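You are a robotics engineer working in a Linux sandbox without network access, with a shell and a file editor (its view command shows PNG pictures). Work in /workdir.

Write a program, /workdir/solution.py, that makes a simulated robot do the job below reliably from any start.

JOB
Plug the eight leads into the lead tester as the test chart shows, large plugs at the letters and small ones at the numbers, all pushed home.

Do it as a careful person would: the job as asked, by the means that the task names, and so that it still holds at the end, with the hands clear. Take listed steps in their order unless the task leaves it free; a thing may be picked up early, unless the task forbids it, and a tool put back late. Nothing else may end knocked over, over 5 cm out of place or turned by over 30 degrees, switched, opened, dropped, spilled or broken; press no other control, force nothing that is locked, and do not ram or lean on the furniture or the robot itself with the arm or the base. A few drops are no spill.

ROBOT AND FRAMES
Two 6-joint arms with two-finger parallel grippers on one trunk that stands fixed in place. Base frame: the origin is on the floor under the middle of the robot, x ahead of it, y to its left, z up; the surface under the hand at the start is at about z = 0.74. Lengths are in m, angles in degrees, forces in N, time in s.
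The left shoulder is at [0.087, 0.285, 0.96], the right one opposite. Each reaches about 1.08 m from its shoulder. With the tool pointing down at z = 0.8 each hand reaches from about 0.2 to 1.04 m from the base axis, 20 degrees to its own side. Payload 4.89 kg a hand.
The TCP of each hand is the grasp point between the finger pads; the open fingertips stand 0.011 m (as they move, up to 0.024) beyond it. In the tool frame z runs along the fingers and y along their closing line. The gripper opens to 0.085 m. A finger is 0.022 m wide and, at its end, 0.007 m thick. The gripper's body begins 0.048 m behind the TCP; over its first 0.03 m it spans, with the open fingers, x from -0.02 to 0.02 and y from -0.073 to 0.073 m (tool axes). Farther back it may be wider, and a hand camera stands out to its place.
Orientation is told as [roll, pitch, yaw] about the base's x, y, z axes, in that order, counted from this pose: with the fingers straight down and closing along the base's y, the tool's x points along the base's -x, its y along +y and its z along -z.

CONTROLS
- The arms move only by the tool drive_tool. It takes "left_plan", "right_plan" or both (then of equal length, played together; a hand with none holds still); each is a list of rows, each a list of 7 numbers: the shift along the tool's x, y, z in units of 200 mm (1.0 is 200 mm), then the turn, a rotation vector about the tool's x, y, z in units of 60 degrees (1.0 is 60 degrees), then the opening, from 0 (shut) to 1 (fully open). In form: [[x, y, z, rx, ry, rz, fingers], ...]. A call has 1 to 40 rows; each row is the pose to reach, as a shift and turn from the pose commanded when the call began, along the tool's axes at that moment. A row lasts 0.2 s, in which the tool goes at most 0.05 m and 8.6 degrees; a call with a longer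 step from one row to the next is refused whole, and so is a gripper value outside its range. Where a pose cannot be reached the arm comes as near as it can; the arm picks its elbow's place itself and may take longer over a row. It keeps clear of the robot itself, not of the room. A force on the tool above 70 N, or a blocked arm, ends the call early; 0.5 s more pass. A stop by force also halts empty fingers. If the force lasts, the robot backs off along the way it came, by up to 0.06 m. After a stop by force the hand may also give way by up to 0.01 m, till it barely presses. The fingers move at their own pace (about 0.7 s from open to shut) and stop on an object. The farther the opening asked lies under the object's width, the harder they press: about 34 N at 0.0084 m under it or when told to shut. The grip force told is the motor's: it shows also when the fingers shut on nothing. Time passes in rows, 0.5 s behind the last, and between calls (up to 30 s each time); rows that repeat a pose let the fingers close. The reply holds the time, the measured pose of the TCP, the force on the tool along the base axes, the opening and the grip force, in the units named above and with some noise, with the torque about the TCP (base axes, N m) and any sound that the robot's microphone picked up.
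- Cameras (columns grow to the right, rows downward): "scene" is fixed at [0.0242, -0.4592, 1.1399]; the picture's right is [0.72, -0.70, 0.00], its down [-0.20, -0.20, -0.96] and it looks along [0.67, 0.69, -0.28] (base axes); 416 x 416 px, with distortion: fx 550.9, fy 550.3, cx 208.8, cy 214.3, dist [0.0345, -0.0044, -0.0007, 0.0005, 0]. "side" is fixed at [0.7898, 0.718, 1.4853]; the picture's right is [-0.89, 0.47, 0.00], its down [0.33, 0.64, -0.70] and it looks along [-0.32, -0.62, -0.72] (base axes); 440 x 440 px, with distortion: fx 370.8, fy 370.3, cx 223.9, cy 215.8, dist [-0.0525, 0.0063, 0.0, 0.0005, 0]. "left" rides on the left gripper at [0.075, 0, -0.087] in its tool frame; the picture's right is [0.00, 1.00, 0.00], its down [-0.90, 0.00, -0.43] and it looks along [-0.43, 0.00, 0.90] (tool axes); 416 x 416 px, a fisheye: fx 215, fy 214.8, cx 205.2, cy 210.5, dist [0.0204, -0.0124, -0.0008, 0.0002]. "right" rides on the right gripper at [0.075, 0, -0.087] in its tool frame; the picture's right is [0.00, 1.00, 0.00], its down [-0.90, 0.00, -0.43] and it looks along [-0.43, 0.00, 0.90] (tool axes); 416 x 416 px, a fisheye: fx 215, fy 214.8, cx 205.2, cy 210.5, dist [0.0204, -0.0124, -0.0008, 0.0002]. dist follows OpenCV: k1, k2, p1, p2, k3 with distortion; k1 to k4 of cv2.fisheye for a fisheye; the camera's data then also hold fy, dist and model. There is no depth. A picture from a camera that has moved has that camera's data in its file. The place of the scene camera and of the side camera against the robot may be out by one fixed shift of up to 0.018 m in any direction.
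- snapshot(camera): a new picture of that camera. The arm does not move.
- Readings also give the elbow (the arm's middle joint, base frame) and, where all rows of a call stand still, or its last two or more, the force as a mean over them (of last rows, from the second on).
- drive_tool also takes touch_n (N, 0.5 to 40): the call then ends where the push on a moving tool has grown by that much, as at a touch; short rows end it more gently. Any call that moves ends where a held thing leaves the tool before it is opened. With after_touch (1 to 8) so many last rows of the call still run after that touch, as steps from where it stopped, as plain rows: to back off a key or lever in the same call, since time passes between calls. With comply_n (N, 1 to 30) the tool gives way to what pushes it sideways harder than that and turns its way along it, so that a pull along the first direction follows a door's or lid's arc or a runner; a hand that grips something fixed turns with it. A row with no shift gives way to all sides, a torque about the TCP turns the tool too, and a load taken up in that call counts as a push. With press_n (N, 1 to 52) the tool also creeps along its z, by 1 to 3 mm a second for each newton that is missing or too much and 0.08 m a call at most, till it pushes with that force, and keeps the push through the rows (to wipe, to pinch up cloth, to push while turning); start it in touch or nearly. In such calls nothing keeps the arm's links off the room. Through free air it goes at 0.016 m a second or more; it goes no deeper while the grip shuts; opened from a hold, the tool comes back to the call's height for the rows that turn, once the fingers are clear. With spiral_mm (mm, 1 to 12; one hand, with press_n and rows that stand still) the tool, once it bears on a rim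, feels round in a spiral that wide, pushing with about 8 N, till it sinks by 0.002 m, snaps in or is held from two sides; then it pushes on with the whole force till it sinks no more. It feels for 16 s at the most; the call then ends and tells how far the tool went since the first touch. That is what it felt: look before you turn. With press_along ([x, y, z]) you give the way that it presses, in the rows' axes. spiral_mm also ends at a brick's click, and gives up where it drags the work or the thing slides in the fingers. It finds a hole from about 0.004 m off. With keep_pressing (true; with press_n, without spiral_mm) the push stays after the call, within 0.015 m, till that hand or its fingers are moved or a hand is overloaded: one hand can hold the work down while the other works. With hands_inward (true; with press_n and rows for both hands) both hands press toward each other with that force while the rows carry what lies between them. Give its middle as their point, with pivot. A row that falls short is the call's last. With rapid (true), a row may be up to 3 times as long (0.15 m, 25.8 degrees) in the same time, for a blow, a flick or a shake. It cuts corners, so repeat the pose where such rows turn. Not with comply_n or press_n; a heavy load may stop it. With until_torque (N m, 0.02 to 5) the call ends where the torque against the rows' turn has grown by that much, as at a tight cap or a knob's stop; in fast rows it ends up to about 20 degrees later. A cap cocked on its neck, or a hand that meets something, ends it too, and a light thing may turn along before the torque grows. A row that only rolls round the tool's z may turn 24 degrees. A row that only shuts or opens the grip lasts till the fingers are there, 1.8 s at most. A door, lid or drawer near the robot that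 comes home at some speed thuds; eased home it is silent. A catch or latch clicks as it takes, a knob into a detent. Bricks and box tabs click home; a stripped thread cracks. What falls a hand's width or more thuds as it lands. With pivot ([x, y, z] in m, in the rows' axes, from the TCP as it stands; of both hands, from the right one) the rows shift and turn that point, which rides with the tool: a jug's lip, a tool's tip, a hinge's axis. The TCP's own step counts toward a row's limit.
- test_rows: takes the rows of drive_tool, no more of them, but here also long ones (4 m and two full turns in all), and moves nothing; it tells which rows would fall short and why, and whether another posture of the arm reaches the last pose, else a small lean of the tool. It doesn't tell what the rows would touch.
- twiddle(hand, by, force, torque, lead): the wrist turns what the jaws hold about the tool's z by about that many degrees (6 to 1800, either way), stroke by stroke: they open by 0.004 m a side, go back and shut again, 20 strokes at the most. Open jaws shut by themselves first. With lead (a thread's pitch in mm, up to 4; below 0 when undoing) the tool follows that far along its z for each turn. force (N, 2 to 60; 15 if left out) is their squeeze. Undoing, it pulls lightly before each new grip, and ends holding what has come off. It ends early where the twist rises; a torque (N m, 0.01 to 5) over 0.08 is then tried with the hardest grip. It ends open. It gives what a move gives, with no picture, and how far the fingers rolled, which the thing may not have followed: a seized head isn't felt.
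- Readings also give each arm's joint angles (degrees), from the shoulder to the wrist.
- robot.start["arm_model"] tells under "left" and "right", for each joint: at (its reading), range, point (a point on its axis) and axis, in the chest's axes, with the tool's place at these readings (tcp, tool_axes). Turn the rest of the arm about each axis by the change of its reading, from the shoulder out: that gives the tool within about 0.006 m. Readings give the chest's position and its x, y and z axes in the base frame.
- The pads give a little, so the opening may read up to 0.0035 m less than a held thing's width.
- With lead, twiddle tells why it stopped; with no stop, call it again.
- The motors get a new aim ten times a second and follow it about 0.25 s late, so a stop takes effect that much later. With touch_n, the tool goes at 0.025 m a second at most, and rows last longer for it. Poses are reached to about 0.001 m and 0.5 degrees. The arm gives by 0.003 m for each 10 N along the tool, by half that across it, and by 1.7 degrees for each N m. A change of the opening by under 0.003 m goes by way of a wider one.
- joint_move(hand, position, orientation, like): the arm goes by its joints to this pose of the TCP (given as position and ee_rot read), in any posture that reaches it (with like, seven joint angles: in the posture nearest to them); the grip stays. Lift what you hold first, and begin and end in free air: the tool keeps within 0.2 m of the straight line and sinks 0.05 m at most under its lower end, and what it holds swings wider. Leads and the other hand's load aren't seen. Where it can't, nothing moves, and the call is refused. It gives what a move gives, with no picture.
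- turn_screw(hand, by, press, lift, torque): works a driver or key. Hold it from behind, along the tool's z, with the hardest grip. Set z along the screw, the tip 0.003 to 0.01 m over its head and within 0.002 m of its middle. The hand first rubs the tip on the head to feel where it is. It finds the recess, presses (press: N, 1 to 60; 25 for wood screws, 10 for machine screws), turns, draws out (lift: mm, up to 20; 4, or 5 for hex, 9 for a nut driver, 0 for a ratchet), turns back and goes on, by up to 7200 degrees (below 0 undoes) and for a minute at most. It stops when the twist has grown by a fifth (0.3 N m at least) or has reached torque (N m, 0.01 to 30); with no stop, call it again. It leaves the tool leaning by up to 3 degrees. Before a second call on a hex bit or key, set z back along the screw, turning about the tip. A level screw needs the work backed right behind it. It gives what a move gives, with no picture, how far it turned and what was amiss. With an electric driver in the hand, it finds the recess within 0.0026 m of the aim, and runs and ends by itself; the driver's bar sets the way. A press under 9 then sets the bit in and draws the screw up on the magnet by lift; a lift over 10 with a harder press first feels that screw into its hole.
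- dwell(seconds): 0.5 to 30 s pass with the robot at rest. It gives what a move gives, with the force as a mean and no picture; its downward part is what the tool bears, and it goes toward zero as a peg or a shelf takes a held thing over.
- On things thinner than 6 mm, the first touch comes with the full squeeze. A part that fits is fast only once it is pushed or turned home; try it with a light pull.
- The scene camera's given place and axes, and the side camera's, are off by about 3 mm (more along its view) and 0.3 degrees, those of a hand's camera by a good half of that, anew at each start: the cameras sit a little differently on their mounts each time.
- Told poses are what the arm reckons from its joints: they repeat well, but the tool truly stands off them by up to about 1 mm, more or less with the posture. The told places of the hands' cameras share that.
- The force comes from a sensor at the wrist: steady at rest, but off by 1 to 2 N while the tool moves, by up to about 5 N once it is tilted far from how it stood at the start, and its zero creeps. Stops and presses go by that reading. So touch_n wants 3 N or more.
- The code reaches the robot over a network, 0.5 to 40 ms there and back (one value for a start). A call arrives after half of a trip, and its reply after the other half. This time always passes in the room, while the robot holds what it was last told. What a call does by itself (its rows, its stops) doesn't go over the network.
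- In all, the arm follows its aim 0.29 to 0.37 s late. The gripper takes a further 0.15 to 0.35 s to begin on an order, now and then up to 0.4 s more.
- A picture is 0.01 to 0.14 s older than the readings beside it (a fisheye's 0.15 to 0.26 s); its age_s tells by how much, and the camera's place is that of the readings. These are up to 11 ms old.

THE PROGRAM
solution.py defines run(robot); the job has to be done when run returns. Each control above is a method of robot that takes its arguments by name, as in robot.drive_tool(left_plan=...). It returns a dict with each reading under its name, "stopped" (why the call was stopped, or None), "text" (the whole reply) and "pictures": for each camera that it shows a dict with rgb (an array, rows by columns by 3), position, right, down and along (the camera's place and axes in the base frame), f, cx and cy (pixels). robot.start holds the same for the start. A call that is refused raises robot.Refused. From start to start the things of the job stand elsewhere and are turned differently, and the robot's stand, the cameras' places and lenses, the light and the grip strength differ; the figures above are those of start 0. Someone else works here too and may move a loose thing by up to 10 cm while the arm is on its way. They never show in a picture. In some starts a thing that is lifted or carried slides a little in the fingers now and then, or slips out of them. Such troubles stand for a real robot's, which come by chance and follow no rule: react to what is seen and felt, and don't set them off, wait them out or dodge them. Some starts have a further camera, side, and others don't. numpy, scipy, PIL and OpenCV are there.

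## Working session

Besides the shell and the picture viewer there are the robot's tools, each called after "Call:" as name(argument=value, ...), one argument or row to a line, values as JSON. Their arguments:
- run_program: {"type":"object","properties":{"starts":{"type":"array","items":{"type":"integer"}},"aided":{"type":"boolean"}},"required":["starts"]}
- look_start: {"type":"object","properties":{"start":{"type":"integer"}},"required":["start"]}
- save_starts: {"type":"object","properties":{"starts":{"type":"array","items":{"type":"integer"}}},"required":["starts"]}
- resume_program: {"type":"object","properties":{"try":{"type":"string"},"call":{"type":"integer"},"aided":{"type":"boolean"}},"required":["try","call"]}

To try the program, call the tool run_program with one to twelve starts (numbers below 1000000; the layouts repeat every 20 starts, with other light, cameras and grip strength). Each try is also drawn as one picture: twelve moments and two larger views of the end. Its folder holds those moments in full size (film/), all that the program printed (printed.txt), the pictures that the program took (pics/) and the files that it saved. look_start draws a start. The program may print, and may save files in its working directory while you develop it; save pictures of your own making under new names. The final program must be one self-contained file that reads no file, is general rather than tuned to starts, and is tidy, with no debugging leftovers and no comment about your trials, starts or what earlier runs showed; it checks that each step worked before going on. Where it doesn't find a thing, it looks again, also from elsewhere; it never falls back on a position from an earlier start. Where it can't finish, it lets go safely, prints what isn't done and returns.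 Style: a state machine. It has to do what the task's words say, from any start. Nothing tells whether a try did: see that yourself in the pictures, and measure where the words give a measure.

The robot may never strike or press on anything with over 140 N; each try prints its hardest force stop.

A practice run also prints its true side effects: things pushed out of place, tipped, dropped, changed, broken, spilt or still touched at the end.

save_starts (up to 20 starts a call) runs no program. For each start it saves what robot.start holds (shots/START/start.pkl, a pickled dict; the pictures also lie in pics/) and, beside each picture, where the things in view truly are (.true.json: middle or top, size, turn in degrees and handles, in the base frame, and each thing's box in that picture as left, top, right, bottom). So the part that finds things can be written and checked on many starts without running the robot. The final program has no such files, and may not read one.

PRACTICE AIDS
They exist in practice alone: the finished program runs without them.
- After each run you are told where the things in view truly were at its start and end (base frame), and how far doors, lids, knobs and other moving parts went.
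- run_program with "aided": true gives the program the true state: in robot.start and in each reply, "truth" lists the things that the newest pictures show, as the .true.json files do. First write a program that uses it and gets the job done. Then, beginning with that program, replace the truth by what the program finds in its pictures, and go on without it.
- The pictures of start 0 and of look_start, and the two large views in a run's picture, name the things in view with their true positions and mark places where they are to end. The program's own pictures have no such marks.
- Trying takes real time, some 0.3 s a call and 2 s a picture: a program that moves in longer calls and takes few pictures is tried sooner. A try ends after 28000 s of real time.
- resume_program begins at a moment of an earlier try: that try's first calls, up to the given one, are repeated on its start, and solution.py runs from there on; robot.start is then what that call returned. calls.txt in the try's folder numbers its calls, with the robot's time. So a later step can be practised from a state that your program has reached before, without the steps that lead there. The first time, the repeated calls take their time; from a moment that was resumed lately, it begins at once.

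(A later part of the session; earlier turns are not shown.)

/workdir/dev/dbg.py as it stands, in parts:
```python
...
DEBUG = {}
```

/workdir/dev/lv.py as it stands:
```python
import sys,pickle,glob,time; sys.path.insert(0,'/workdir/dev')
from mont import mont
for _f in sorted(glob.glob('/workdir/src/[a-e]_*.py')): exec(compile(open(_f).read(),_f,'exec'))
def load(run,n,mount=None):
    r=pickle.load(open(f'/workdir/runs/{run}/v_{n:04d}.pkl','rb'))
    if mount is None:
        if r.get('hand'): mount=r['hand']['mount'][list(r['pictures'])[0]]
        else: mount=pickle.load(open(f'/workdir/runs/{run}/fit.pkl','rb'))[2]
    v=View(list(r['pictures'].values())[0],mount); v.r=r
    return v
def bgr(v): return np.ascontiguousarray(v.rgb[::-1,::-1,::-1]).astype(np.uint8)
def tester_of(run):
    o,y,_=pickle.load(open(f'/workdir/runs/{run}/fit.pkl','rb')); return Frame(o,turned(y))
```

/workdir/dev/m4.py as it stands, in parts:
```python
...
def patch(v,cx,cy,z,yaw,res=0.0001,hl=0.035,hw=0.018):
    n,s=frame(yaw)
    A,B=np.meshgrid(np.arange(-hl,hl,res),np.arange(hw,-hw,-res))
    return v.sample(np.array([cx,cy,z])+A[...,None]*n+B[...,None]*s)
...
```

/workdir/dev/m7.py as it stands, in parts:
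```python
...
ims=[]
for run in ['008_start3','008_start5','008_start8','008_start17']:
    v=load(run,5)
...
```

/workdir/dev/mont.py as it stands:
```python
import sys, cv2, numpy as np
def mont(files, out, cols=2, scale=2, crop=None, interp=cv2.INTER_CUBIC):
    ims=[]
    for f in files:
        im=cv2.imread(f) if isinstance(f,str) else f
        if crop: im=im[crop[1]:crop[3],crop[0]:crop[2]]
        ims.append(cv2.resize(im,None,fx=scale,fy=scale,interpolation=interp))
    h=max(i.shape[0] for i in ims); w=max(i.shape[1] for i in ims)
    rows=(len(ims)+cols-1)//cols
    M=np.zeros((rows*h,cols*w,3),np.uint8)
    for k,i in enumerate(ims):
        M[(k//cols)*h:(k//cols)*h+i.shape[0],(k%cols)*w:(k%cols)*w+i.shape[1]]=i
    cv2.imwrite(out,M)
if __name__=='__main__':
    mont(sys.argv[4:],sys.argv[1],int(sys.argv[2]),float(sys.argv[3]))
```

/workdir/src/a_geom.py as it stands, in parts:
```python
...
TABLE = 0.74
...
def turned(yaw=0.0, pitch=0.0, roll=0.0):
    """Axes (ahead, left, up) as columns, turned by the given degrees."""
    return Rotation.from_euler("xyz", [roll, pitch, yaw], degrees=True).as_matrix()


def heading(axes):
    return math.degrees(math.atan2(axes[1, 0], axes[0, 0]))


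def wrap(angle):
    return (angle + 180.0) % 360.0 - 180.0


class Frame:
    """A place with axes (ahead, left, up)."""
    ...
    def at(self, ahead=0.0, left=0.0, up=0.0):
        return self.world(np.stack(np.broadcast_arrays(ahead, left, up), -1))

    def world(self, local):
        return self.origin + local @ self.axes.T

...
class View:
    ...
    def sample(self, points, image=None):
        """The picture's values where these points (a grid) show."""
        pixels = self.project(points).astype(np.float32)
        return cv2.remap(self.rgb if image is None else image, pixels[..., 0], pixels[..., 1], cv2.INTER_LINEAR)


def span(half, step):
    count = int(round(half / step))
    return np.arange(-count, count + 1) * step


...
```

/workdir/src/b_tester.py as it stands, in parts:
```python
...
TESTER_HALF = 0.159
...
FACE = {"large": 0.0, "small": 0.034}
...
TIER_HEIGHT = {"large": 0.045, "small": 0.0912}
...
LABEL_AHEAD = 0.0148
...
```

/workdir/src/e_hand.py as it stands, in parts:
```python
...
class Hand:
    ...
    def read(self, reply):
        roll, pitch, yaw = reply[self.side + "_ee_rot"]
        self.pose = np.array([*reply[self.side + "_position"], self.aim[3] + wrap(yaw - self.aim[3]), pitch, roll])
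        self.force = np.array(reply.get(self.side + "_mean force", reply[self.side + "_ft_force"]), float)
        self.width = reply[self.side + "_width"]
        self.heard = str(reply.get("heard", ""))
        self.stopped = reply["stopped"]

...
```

View /workdir/v/a.png

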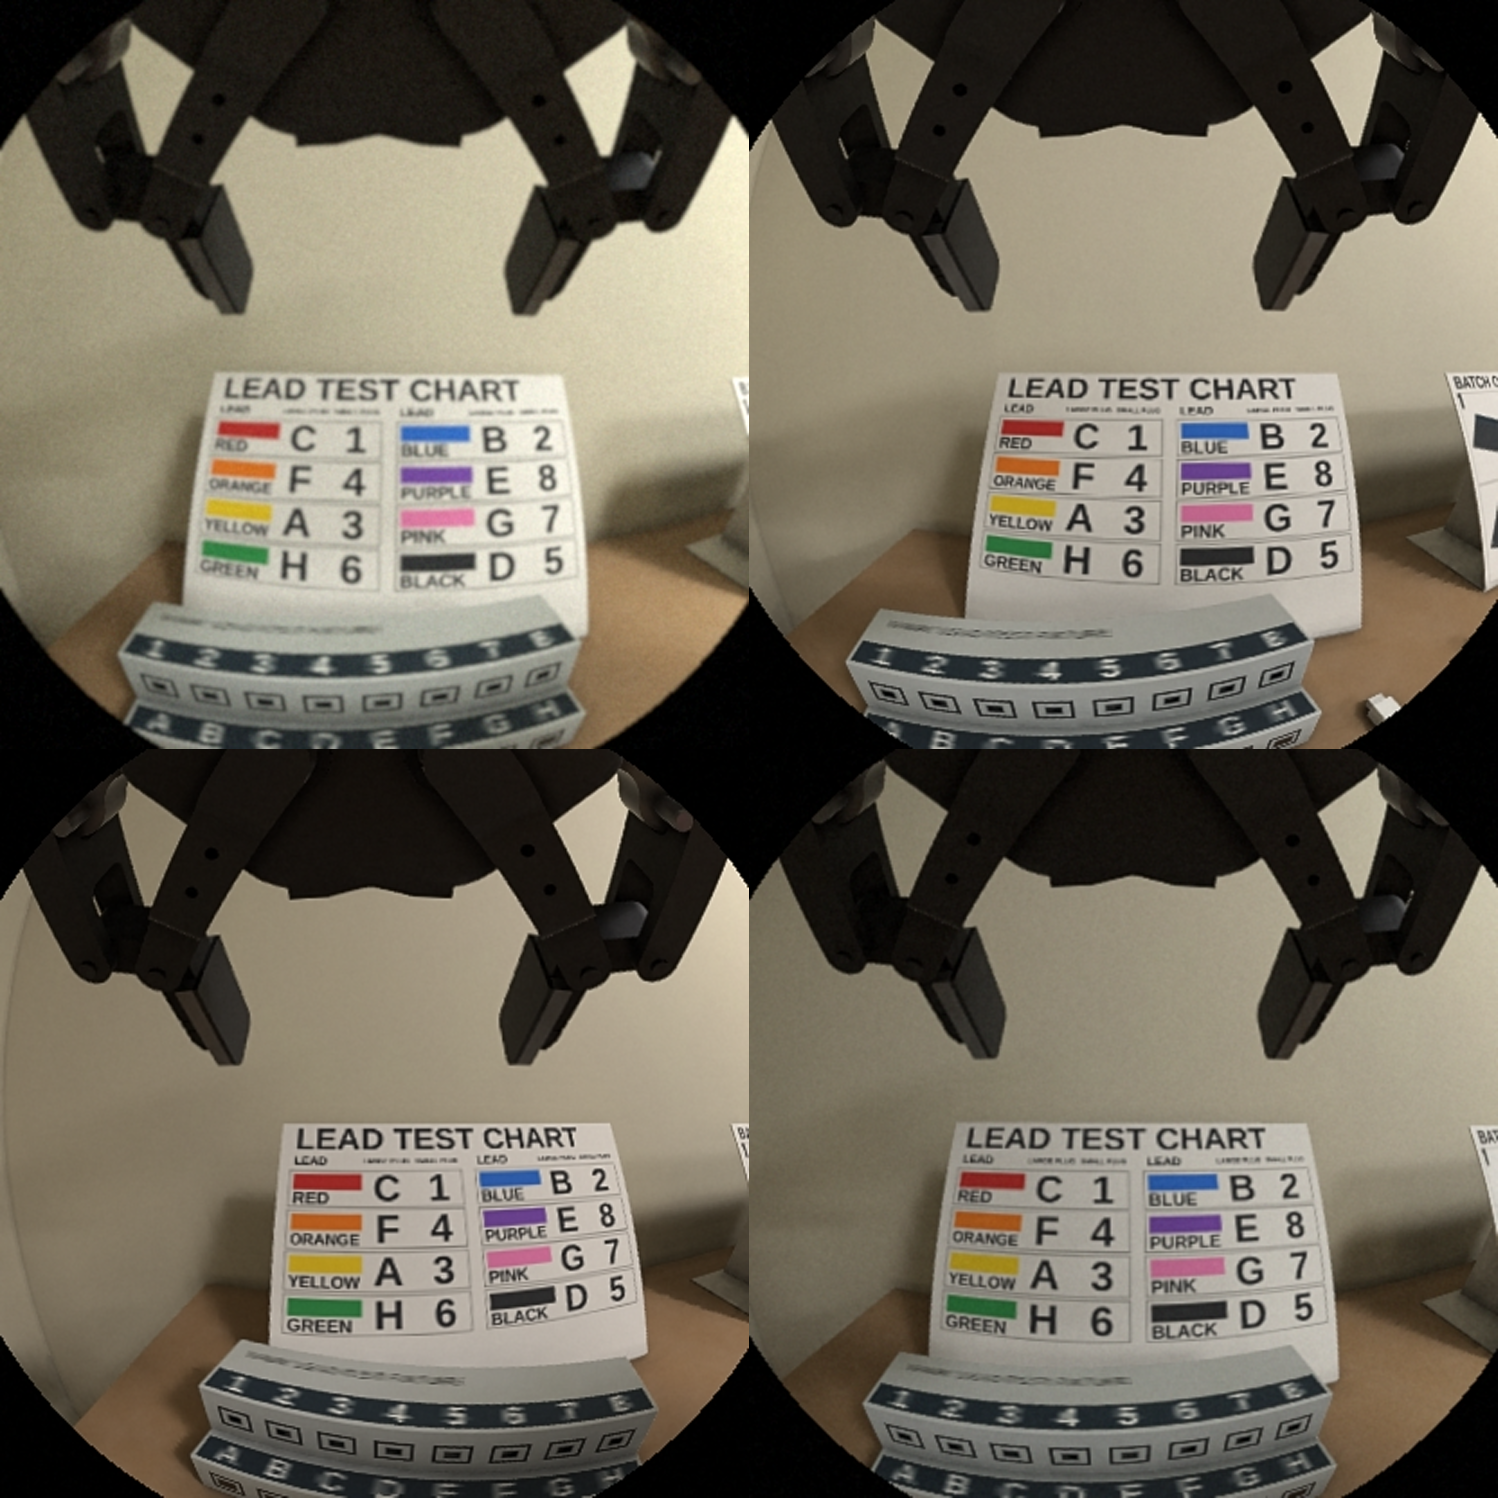

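```bash
cd /workdir && cat > dev/m8.py <<'E'
from lv import *
ims=[];labs=[]
for run in ['008_start3','008_start5','008_start8','008_start17']:
    v=load(run,5); t=tester_of(run)
    plane=Frame(t.at(0.17,0,0.14),turned(0,20))
    im=v.sample(plane.at(0,-span(0.25,0.001)[None],-span(0.13,0.001)[:,None]))
    ims.append(im[...,::-1].astype(np.uint8))
    for n in (13,):
        v=load(run,n)
        for kind in FACE:
            labs.append(v.sample(t.at(FACE[kind]+LABEL_AHEAD-span(0.014,0.0004)[:,None],-span(0.165,0.0004)[None],TIER_HEIGHT[kind]))[...,::-1].astype(np.uint8))
    for n in (7,):
        v=load(run,n)
        for kind in FACE:
            labs.append(v.sample(t.at(FACE[kind]+LABEL_AHEAD-span(0.014,0.0004)[:,None],-span(0.165,0.0004)[None],TIER_HEIGHT[kind]))[...,::-1].astype(np.uint8))
mont(ims,'/workdir/v/a.png',2,1.6)
mont(labs,'/workdir/v/b.png',2,1)
E
cd dev && python m8.py
```

```text
(no output)
```

View /workdir/v/a.png

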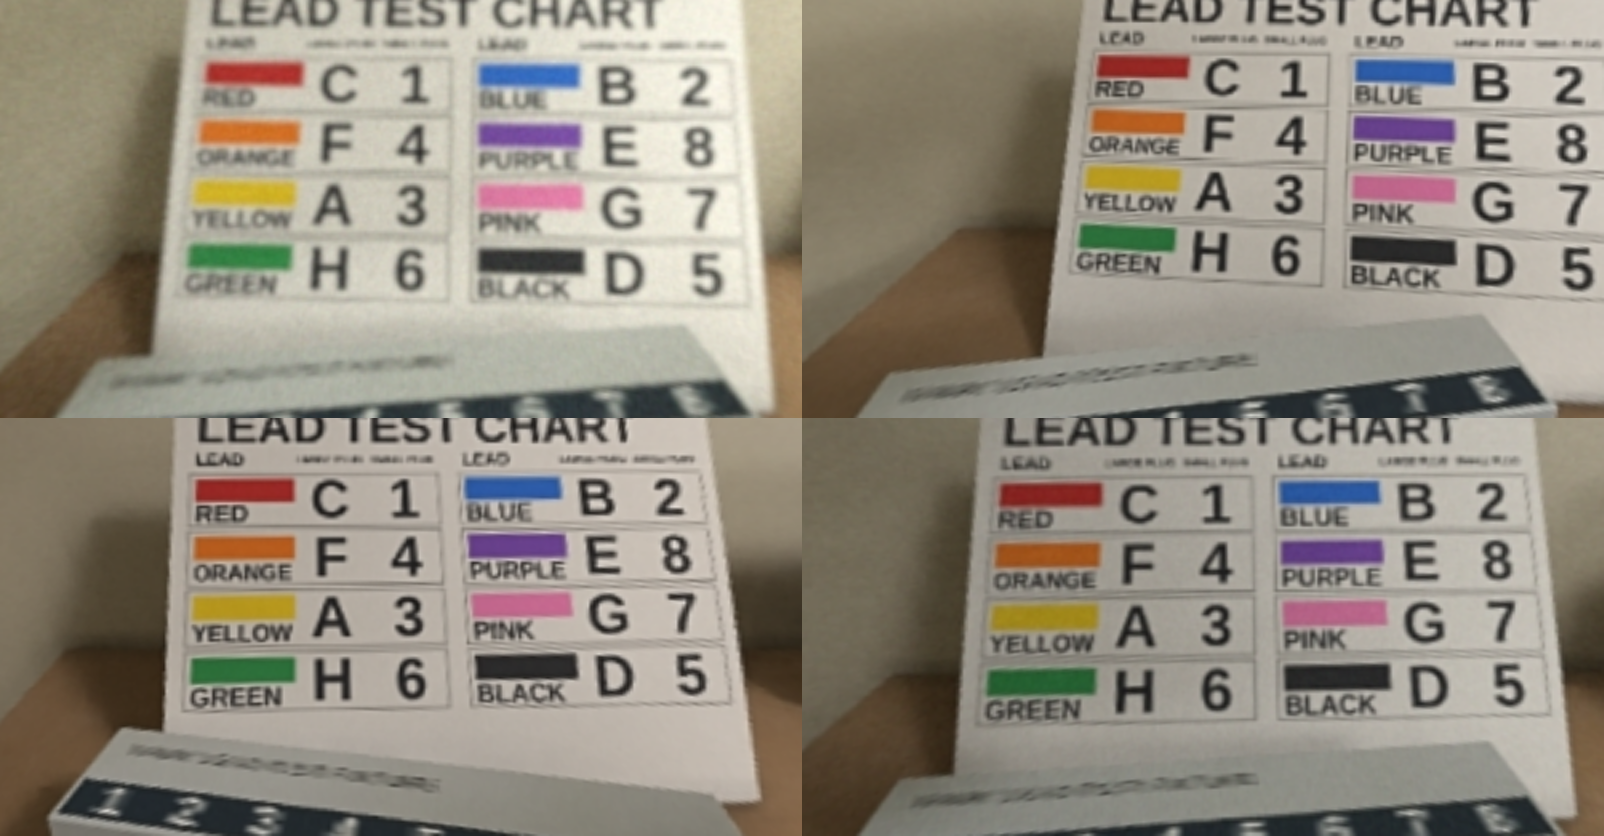

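View /workdir/v/b.png

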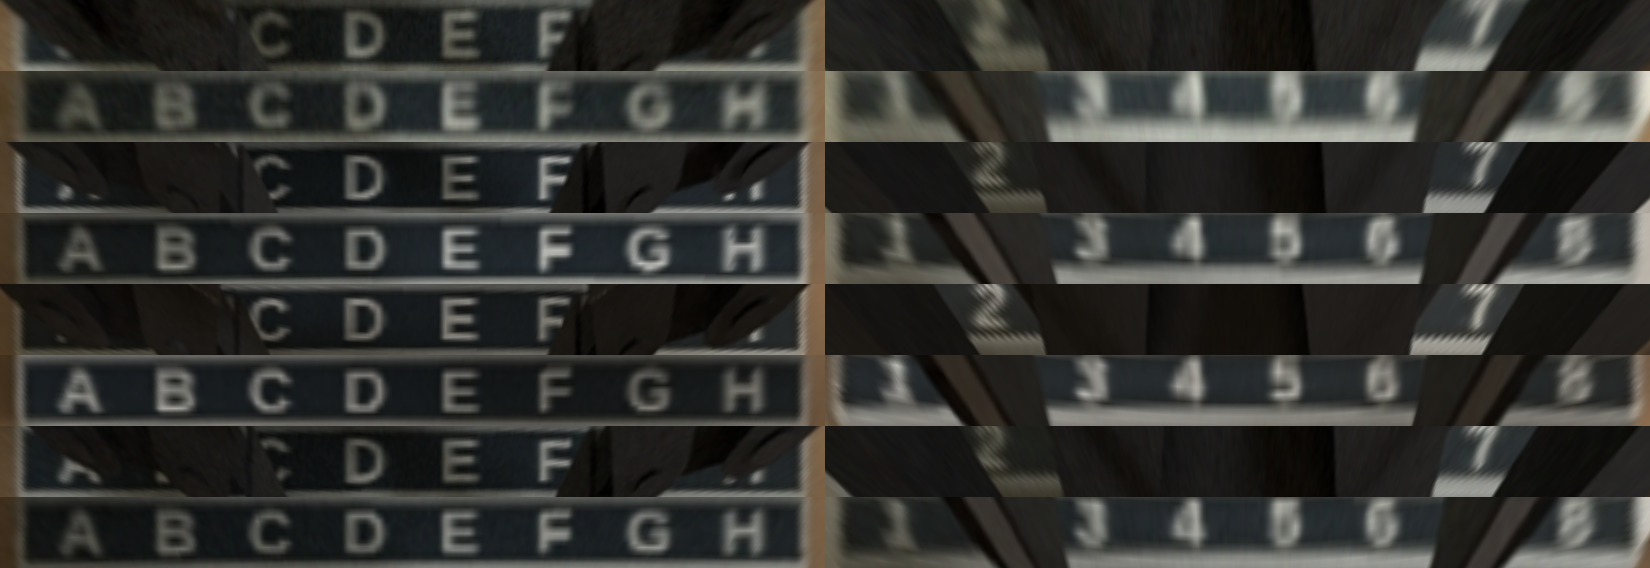

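```bash
cd /workdir && cat > src/c_chart.py <<'E'


# ---------------------------------------------------------------- the chart

LABELS = {"large": "ABCDEFGH", "small": "12345678"}
# Each sign as strokes through points of a 9 x 9 grid, a point being two digits: rightward, downward.
STROKES = {"A": "084088 2666", "B": "0060726304 0464858768080400", "C": "82603012041638688786",
           "D": "0050728476580800", "E": "80000888 0474", "F": "800008 0474", "G": "8260301204163868868555",
           "H": "0008 8088 0484", "1": "024048 0888", "2": "022060820708 0888", "3": "012060826334 346486682807",
           "4": "68600686", "5": "70100453856828 2807", "6": "71603003062868866404", "7": "00804438",
           "8": "3412306072548668280634 3454"}
SIGN_COLUMN = {"large": 0.315, "small": 0.585}   # right of a cell's swatch, as a share of the cell's width
CELLS = np.array([(column, row) for column in range(2) for row in range(4)], np.float32)


def sign_shape(ink):
    """A sign's ink, brought to a common place and size."""
    m = cv2.moments(ink)
    grid = span(2.4, 0.15).astype(np.float32)
    x = m["m10"] / m["m00"] + grid * math.sqrt(m["mu20"] / m["m00"])
    y = m["m01"] / m["m00"] + grid * math.sqrt(m["mu02"] / m["m00"])
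    shape = cv2.GaussianBlur(cv2.remap(ink, *np.meshgrid(np.float32(x), np.float32(y)), cv2.INTER_LINEAR), (0, 0), 1.0)
    shape -= shape.mean()
    return shape.ravel() / np.linalg.norm(shape)


def drawn_sign(sign):
    ink = np.zeros((100, 100), np.uint8)
    strokes = [np.reshape([int(c) for c in stroke], (-1, 2)) * [6, 8] + 18 for stroke in STROKES[sign].split()]
    return sign_shape(np.float32(cv2.polylines(ink, strokes, False, 1, 13)))


def find_swatches(sheet):
    """The map from (column, row) of the chart's cells to their swatches' pixels in an upright picture."""
    darkest = sheet.min(2)
    paper = cv2.morphologyEx(cv2.GaussianBlur(darkest, (0, 0), 1), cv2.MORPH_CLOSE, np.ones((31, 1)))
    solid = cv2.morphologyEx(np.uint8(darkest < 0.75 * paper), cv2.MORPH_OPEN, np.ones((8, 25)))
    solid = cv2.morphologyEx(np.uint8(darkest < 0.2 * paper + 0.8 * cv2.erode(darkest, np.ones((9, 1))) + 0.06 * paper) & solid,
                             cv2.MORPH_OPEN, np.ones((6, 25)))
    _, _, boxes, middles = cv2.connectedComponentsWithStats(solid)
    spots = [middle for (_, _, wide, high, area), middle in zip(boxes, middles)
             if 35 < wide < 100 and high < 32 and area > 0.6 * wide * high]
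    best, best_miss = None, 2.5
    for chosen in itertools.islice(itertools.combinations(sorted(spots, key=lambda p: p[0]), len(CELLS)), 4000):
        chosen = np.float32(sorted(chosen[:4], key=lambda p: p[1]) + sorted(chosen[4:], key=lambda p: p[1]))
        grid, _ = cv2.findHomography(CELLS, chosen)
        if grid is not None:
            miss = np.abs(cv2.perspectiveTransform(CELLS[None], grid)[0] - chosen).max()
            if miss < best_miss:
                best, best_miss = grid, miss
    return best


def read_chart(view, tester):
    """Reads the chart behind the tester.

    Returns the paper's colour and, for each lead, its colour relative to the paper and its two sockets;
    None if the chart isn't legible in this view.
    """
    stand = Frame(tester.at(0.17, 0, 0.12), turned(heading(np.outer(view.axes[2], [1, 1, 1])), 15))
    sheet = view.sample(stand.at(0, -span(0.36, 0.001)[None], -span(0.18, 0.001)[:, None]))
    grid = find_swatches(sheet)
    if grid is None:
        return None

    def cut(cell, right, down, half_wide, half_high):
        places = np.stack(np.meshgrid(right + span(half_wide, 0.005), down + span(half_high, 0.022)), -1) + cell
        pixels = np.float32(cv2.perspectiveTransform(places, grid))
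        return cv2.remap(sheet, pixels[..., 0], pixels[..., 1], cv2.INTER_LINEAR)

    papers = np.array([np.median(cut(cell, 0.46, 0.2, 0.02, 0.25), (0, 1)) for cell in CELLS])
    colours = np.array([np.median(cut(cell, 0, 0, 0.12, 0.06), (0, 1)) for cell in CELLS]) / papers
    sockets = {}
    for kind, signs in LABELS.items():
        shapes = []
        for cell in CELLS:
            grey = cut(cell, SIGN_COLUMN[kind], 0.19, 0.11, 0.44).mean(2)
            dark, light = np.percentile(grey, [3, 85])
            shapes.append(sign_shape(np.float32(np.clip((light - grey) / (light - dark + 1) - 0.3, 1e-6, 0.6))))
        likeness = np.array(shapes) @ np.array([drawn_sign(sign) for sign in signs]).T
        rows, sockets[kind] = linear_sum_assignment(-likeness)
        DEBUG[kind] = likeness
        if likeness[rows, sockets[kind]].min() < 0.6:
            return None
    return np.median(papers, 0), colours, sockets
E
cat > dev/t3.py <<'E'
from lv import *
np.set_printoptions(linewidth=200,precision=2,suppress=True)
import lv; lv.DEBUG=DEBUG={}
for run in ['008_start3','008_start5','008_start8','008_start17']:
    v=load(run,5); t=tester_of(run)
    t0=time.time(); r=read_chart(v,t); print(run,time.time()-t0)
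    if r: print(r[0],r[2]); print(r[1].T)
    for k in DEBUG:
        L=DEBUG[k]; s=np.sort(L,1); print(k,L.argmax(1),s[:,-1],s[:,-1]-s[:,-2])
E
cd dev && python t3.py
```

```text
008_start3 0.7928512096405029
008_start5 0.818082332611084
008_start8 0.7948703765869141
008_start17 0.7923018932342529
```

```bash
cd /workdir && cat > dev/m9.py <<'E'
from lv import *
ims=[]
for run in ['008_start3','008_start8']:
    view=load(run,5); tester=tester_of(run)
    stand = Frame(tester.at(0.17, 0, 0.12), turned(heading(np.outer(view.axes[2], [1, 1, 1])), 15))
    sheet = view.sample(stand.at(0, -span(0.36, 0.001)[None], -span(0.18, 0.001)[:, None]))
    darkest = sheet.min(2)
    paper = cv2.morphologyEx(cv2.GaussianBlur(darkest, (0, 0), 1), cv2.MORPH_CLOSE, np.ones((31, 1)))
    solid = cv2.morphologyEx(np.uint8(darkest < 0.75 * paper), cv2.MORPH_OPEN, np.ones((8, 25)))
    g=lambda a:cv2.cvtColor(np.uint8(a),cv2.COLOR_GRAY2BGR)
    ims+=[g(np.clip(darkest/paper*255,0,255)),g(solid*255)]
mont(ims,'/workdir/v/a.png',2,1)
E
cd dev && python m9.py
```

```text
(no output)
```

View /workdir/v/a.png

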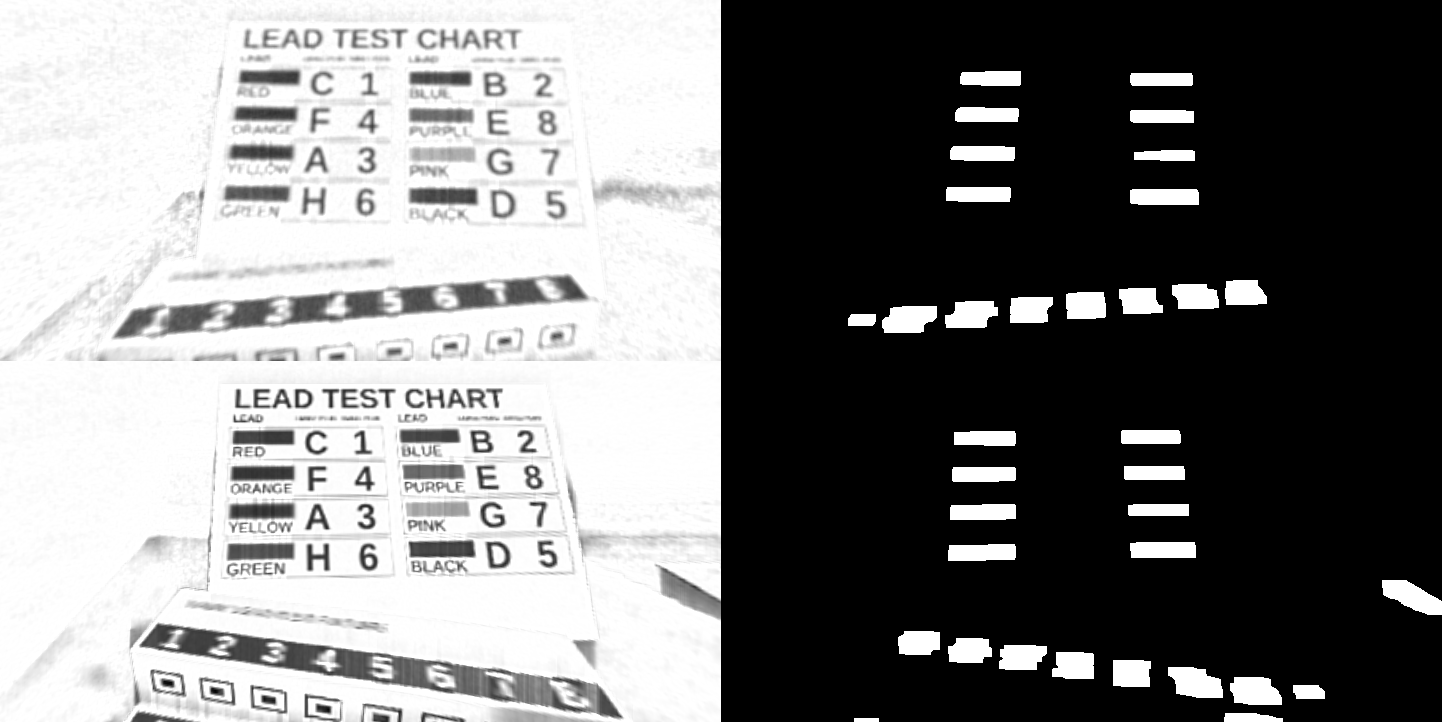

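```bash
cd /workdir && python - <<'E'
s=open('src/c_chart.py').read()
a=s.index('    paper = cv2.morph'); b=s.index('    best, best_miss')
s=s[:a]+'''    paper = cv2.morphologyEx(cv2.GaussianBlur(darkest, (0, 0), 1), cv2.MORPH_CLOSE, np.ones((31, 21)))
    solid = cv2.morphologyEx(np.uint8(darkest < 0.75 * paper), cv2.MORPH_OPEN, np.ones((7, 29)))
    _, _, boxes, middles = cv2.connectedComponentsWithStats(solid)
    spots = [middle for (_, _, wide, high, area), middle in zip(boxes, middles)
             if 42 < wide < 100 and area < 0.33 * wide ** 2 and area > 0.6 * wide * high]
'''+s[b:]
s=s.replace("turned(heading(np.outer(view.axes[2], [1, 1, 1])), 15)","turned(heading(view.axes[2:].T), 15)")
open('src/c_chart.py','w').write(s)
E
cd dev && python t3.py
```

```text
008_start3 0.06153392791748047
[222.99 219.46 204.63] {'large': array([2, 5, 0, 7, 1, 4, 6, 3]), 'small': array([0, 3, 2, 5, 1, 7, 6, 4])}
[[0.83 1.   1.01 0.24 0.22 0.5  0.94 0.23]
 [0.25 0.55 0.88 0.62 0.46 0.33 0.53 0.24]
 [0.24 0.2  0.21 0.34 0.86 0.73 0.75 0.25]]
large [2 5 0 7 1 4 6 3] [0.93 0.9  0.97 0.99 0.95 0.92 0.91 0.98] [0.19 0.33 0.41 0.26 0.13 0.21 0.04 0.18]
small [0 3 2 5 1 7 6 4] [0.92 0.94 0.96 0.95 0.94 0.96 0.91 0.92] [0.19 0.28 0.21 0.06 0.18 0.1  0.29 0.11]
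008_start5 0.04916715621948242
[190.83 184.1  173.02] {'large': array([2, 5, 0, 7, 1, 4, 6, 3]), 'small': array([0, 3, 2, 5, 1, 7, 6, 4])}
[[0.8  1.   1.02 0.25 0.22 0.51 0.96 0.22]
 [0.22 0.53 0.89 0.65 0.47 0.33 0.53 0.22]
 [0.21 0.19 0.19 0.37 0.9  0.76 0.76 0.23]]
large [2 5 0 7 1 4 6 3] [0.94 0.9  0.96 0.99 0.96 0.95 0.91 0.98] [0.2  0.32 0.41 0.25 0.13 0.21 0.07 0.18]
small [0 3 2 5 1 7 6 4] [0.92 0.94 0.96 0.95 0.95 0.95 0.93 0.96] [0.24 0.28 0.19 0.06 0.2  0.12 0.37 0.11]
008_start8 0.04635787010192871
[190.15 181.44 171.38] {'large': array([2, 5, 0, 7, 1, 4, 6, 3]), 'small': array([0, 3, 2, 5, 1, 7, 6, 4])}
[[0.83 0.99 1.   0.25 0.22 0.52 0.98 0.23]
 [0.23 0.53 0.87 0.64 0.47 0.34 0.54 0.23]
 [0.22 0.18 0.18 0.35 0.91 0.77 0.79 0.25]]
large [2 5 0 7 1 4 6 3] [0.94 0.92 0.95 0.99 0.96 0.95 0.92 0.98] [0.2  0.36 0.39 0.26 0.13 0.21 0.06 0.19]
small [0 3 2 5 1 7 6 4] [0.91 0.92 0.96 0.93 0.96 0.95 0.91 0.96] [0.21 0.29 0.19 0.05 0.19 0.1  0.33 0.11]
008_start17 0.045203208923339844
[179.96 176.13 166.37] {'large': array([2, 5, 0, 7, 1, 4, 6, 3]), 'small': array([0, 3, 2, 5, 1, 7, 6, 4])}
[[0.8  0.99 0.98 0.23 0.22 0.51 0.96 0.21]
 [0.22 0.52 0.85 0.61 0.47 0.33 0.53 0.22]
 [0.21 0.18 0.17 0.33 0.9  0.75 0.76 0.23]]
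large [2 5 0 7 1 4 6 3] [0.93 0.91 0.95 0.99 0.95 0.95 0.91 0.98] [0.19 0.36 0.4  0.25 0.15 0.22 0.06 0.18]
small [0 3 2 5 1 7 6 4] [0.89 0.93 0.97 0.95 0.94 0.95 0.92 0.96] [0.18 0.28 0.19 0.06 0.2  0.1  0.34 0.11]
```

```bash
cd /workdir && sed -i '/DEBUG\[kind\]/d' src/c_chart.py && cat > src/d_plugs.py <<'E'


# ---------------------------------------------------------------- the plugs

# A plug's frame lies in the middle of its body, with "ahead" toward the nose. Sizes: length, width, height.
BODY = {"large": np.array([0.026, 0.020, 0.015]), "small": np.array([0.022, 0.015, 0.012])}
NOSE = {"large": np.array([0.010, 0.014, 0.008]), "small": np.array([0.008, 0.0096, 0.0066])}
BOOT = np.array([0.010, 0.006, 0.006])
CORNERS = np.array(list(itertools.product((-0.5, 0.5), repeat=3)))
PARTS = {kind: np.array([CORNERS * BODY[kind],
                         CORNERS * NOSE[kind] + [(BODY[kind][0] + NOSE[kind][0]) / 2, 0, 0],
                         CORNERS * BOOT - [(BODY[kind][0] + BOOT[0]) / 2, 0, 0]]) for kind in BODY}


class Sight:
    """A view prepared for finding plugs. Its whiteness is 0 on the table, lit or shaded, and about 1 on a plug."""

    def __init__(self, view, white):
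        self.view = view
        self.colour = np.float32(view.rgb / white)
        red, green, blue = cv2.split(cv2.GaussianBlur(self.colour, (0, 0), 1.2) + 1e-3)
        wood = np.float32((0.45 * red < blue) & (blue < 0.84 * red) & (blue < 0.97 * green) & (green < 0.93 * red)
                          & (view.clear > 0))
        wood = cv2.erode(wood, np.ones((3, 3)))

        def on_table(values):
            total = sum(weight * cv2.GaussianBlur(np.dstack([values * wood, wood]), (0, 0), blur)
                        for weight, blur in ((1, 7), (0.02, 30))) + 1e-6
            return total[..., 0] / total[..., 1]

        tint, self.light = np.minimum(on_table(blue / red), 0.85), on_table(red)
        strongest = np.where(view.rgb.max(2) > 250, self.colour[..., 0], self.colour.max(2))
        self.whiteness = np.clip((self.colour.min(2) - tint * strongest) / (1.35 * (1 - tint) * self.light), -0.1, 2)


class Patch:
    """The surroundings of a point in a sight, as a small pinhole picture."""

    def __init__(self, sight, point, half=0.036):
        view = sight.view
        self.eye = view.position
        self.distance = np.linalg.norm(point - self.eye)
        along = (point - self.eye) / self.distance
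        right = np.cross(view.axes[1], along)
        right /= np.linalg.norm(right)
        self.axes = np.array([right, np.cross(along, right), along])
        self.step = max(0.0008, 0.9 * self.distance / view.focal[0])
        grid = span(half, self.step)
        self.pixels = np.stack(np.meshgrid(grid, grid), -1)
        points = point + self.pixels @ self.axes[:2]
        self.whiteness, self.colour = view.sample(points, sight.whiteness), view.sample(points, sight.colour)
        self.clear = view.sample(points, view.clear) > 0

    def project(self, points):
        q = (points - self.eye) @ self.axes.T
        return q[..., :2] / q[..., 2:] * self.distance

    def depth_inside(self, corners, pixels):
        """How far the pixels lie inside the outline of a box."""
        hull = cv2.convexHull(np.float32(self.project(corners)) * 1000)[:, 0] / 1000
        inward = (np.roll(hull, -1, 0) - hull) @ [[0, 1], [-1, 0]]
        inward /= np.linalg.norm(inward, axis=1, keepdims=True) + 1e-12
        return (pixels @ inward.T - (hull * inward).sum(1)).min(-1)

    def draw(self, kind, frame, pixels):
        """How far the pixels lie inside the white of a plug, and inside its boot."""
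        body, nose, boot = (self.depth_inside(frame.world(part), pixels) for part in PARTS[kind])
        if frame.local(self.eye)[0] < -BODY[kind][0] / 2:
            return np.minimum(np.maximum(body, nose), -boot), boot
        return np.maximum(body, nose), np.minimum(boot, -body)


class Plug:
    """A plug as fitted to patches. Its pose is (x, y, z, yaw, pitch, roll)."""

    def __init__(self, kind, pose, patches, spread):
        """`spread` tells how far each figure of the pose may lie from the given one; 0 keeps it."""
        self.kind, self.pose = kind, np.array(pose, float)
        spread = np.array(spread, float)
        first, free = self.pose.copy(), spread > 0
        for _ in range(2):
            zones = [(patch.draw(kind, self.frame, patch.pixels)[0] > -0.0045) & patch.clear for patch in patches]
            if min(zone.sum() for zone in zones) < 60:
                self.miss = np.inf
                return

            def misses(x):
                self.pose[free] = first[free] + (x - 1) * spread[free]
                return np.concatenate([self.compare(patch, zone) for patch, zone in zip(patches, zones)] + [0.3 * (x - 1)])

            fit = least_squares(misses, 1 + (self.pose - first)[free] / spread[free], loss="soft_l1", f_scale=0.2,
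                                diff_step=0.01, xtol=0.002, ftol=0.002, max_nfev=15)
        self.miss = float(np.abs(misses(fit.x)).mean())
        self.colour = np.mean([self.boot_colour(patch) for patch in patches], 0)

    @property
    def frame(self):
        return Frame(self.pose[:3], turned(*self.pose[3:]))

    def compare(self, patch, zone):
        drawn = ndtr(patch.draw(self.kind, self.frame, patch.pixels[zone])[0] / (0.9 * patch.step))
        seen = patch.whiteness[zone]
        return seen / max(seen @ drawn / (drawn @ drawn + 1e-6), 0.55) - drawn

    def boot_colour(self, patch):
        white, boot = (np.exp(np.minimum(inside, 0.003) / 0.0005)
                       for inside in patch.draw(self.kind, self.frame, patch.pixels))
        return (np.average(patch.colour, (0, 1), boot + 1e-12) / np.average(patch.colour, (0, 1), white + 1e-12))


def likely_poses(patch, point):
    """For each kind, the pose lying flat near the point that suits the patch best, and that pose reversed."""
    margin = int(0.007 / patch.step)
    pixels = patch.pixels[margin:-margin, margin:-margin]
    seen = cv2.GaussianBlur(patch.whiteness * patch.clear, (0, 0), 0.7)
    for kind in BODY:
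        middle = patch.eye + (point - patch.eye) * (TABLE + BODY[kind][2] / 2 - patch.eye[2]) / (point - patch.eye)[2]
        tries = []
        for yaw in range(-180, 180, 15):
            inside = patch.draw(kind, Frame(middle, turned(yaw)), pixels)[0]
            drawn = np.float32(ndtr(inside / patch.step))
            score = cv2.matchTemplate(seen, drawn, cv2.TM_CCOEFF_NORMED, mask=np.float32(inside > -0.005))
            _, top, _, (col, row) = cv2.minMaxLoc(np.nan_to_num(score, nan=0, posinf=0, neginf=0))
            ray = middle - patch.eye + (np.array([col, row]) - margin) * patch.step @ patch.axes[:2]
            tries.append((top, [*(patch.eye + ray * (middle - patch.eye)[2] / ray[2]), yaw, 0, 0]))
        best = max(tries)
        yield kind, *best
        yield kind, *max(other for other in tries if abs(wrap(other[1][3] - best[1][3])) > 100)


def white_spots(sight, tester, near, radius):
    """Points on the table, off the tester, where something white of a plug's size lies."""
    step = 0.002
    grid = span(radius, step)
    points = Frame([*near[:2], TABLE + 0.007], turned()).at(grid[:, None], grid[None])
    white = sight.view.sample(points, np.minimum(sight.whiteness, 1) * sight.view.clear)
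    blob = cv2.GaussianBlur(white, (0, 0), 0.004 / step)
    wide = cv2.blur(np.float32(white > 0.4), (35, 35))
    local = tester.local(points)
    off_tester = (local[..., 0] < -0.008) | (np.abs(local[..., 1]) > TESTER_HALF + 0.008)
    peaks = (blob == cv2.dilate(blob, np.ones((7, 7)))) & (blob > 0.5) & (wide < 0.55) & off_tester
    return points[peaks & (np.hypot(grid[:, None], grid[None]) < radius)]
E
cat > dev/t4.py <<'E'
from lv import *
np.set_printoptions(linewidth=200,precision=2,suppress=True)
NAMES='red orange yellow green blue purple pink black'.split()
ims=[]
for run in ['008_start3','008_start5','008_start8','008_start17']:
    t=tester_of(run); white,cols,_=read_chart(load(run,5),t)
    for n in (15,17,19):
        v=load(run,n); t0=time.time(); s=Sight(v,white); t1=time.time()
        sp=white_spots(s,t,v.position,0.22)
        print(run,n,len(sp),round(t1-t0,2))
        im=cv2.cvtColor(np.uint8(np.clip(s.whiteness*150+30,0,255)),cv2.COLOR_GRAY2BGR)
        for p in sp: cv2.circle(im,tuple(int(c) for c in v.project(p)),2,(0,0,255),-1)
        ims.append(im[::-1,::-1].copy())
mont(ims,'/workdir/v/a.png',4,1)
E
cd dev && python t4.py
```

```text
008_start3 15 8 0.07
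008_start3 17 10 0.07
008_start3 19 9 0.07
008_start5 15 9 0.07
008_start5 17 9 0.07
008_start5 19 9 0.07
008_start8 15 11 0.06
008_start8 17 10 0.07
008_start8 19 8 0.07
008_start17 15 8 0.07
008_start17 17 9 0.07
008_start17 19 7 0.07
```

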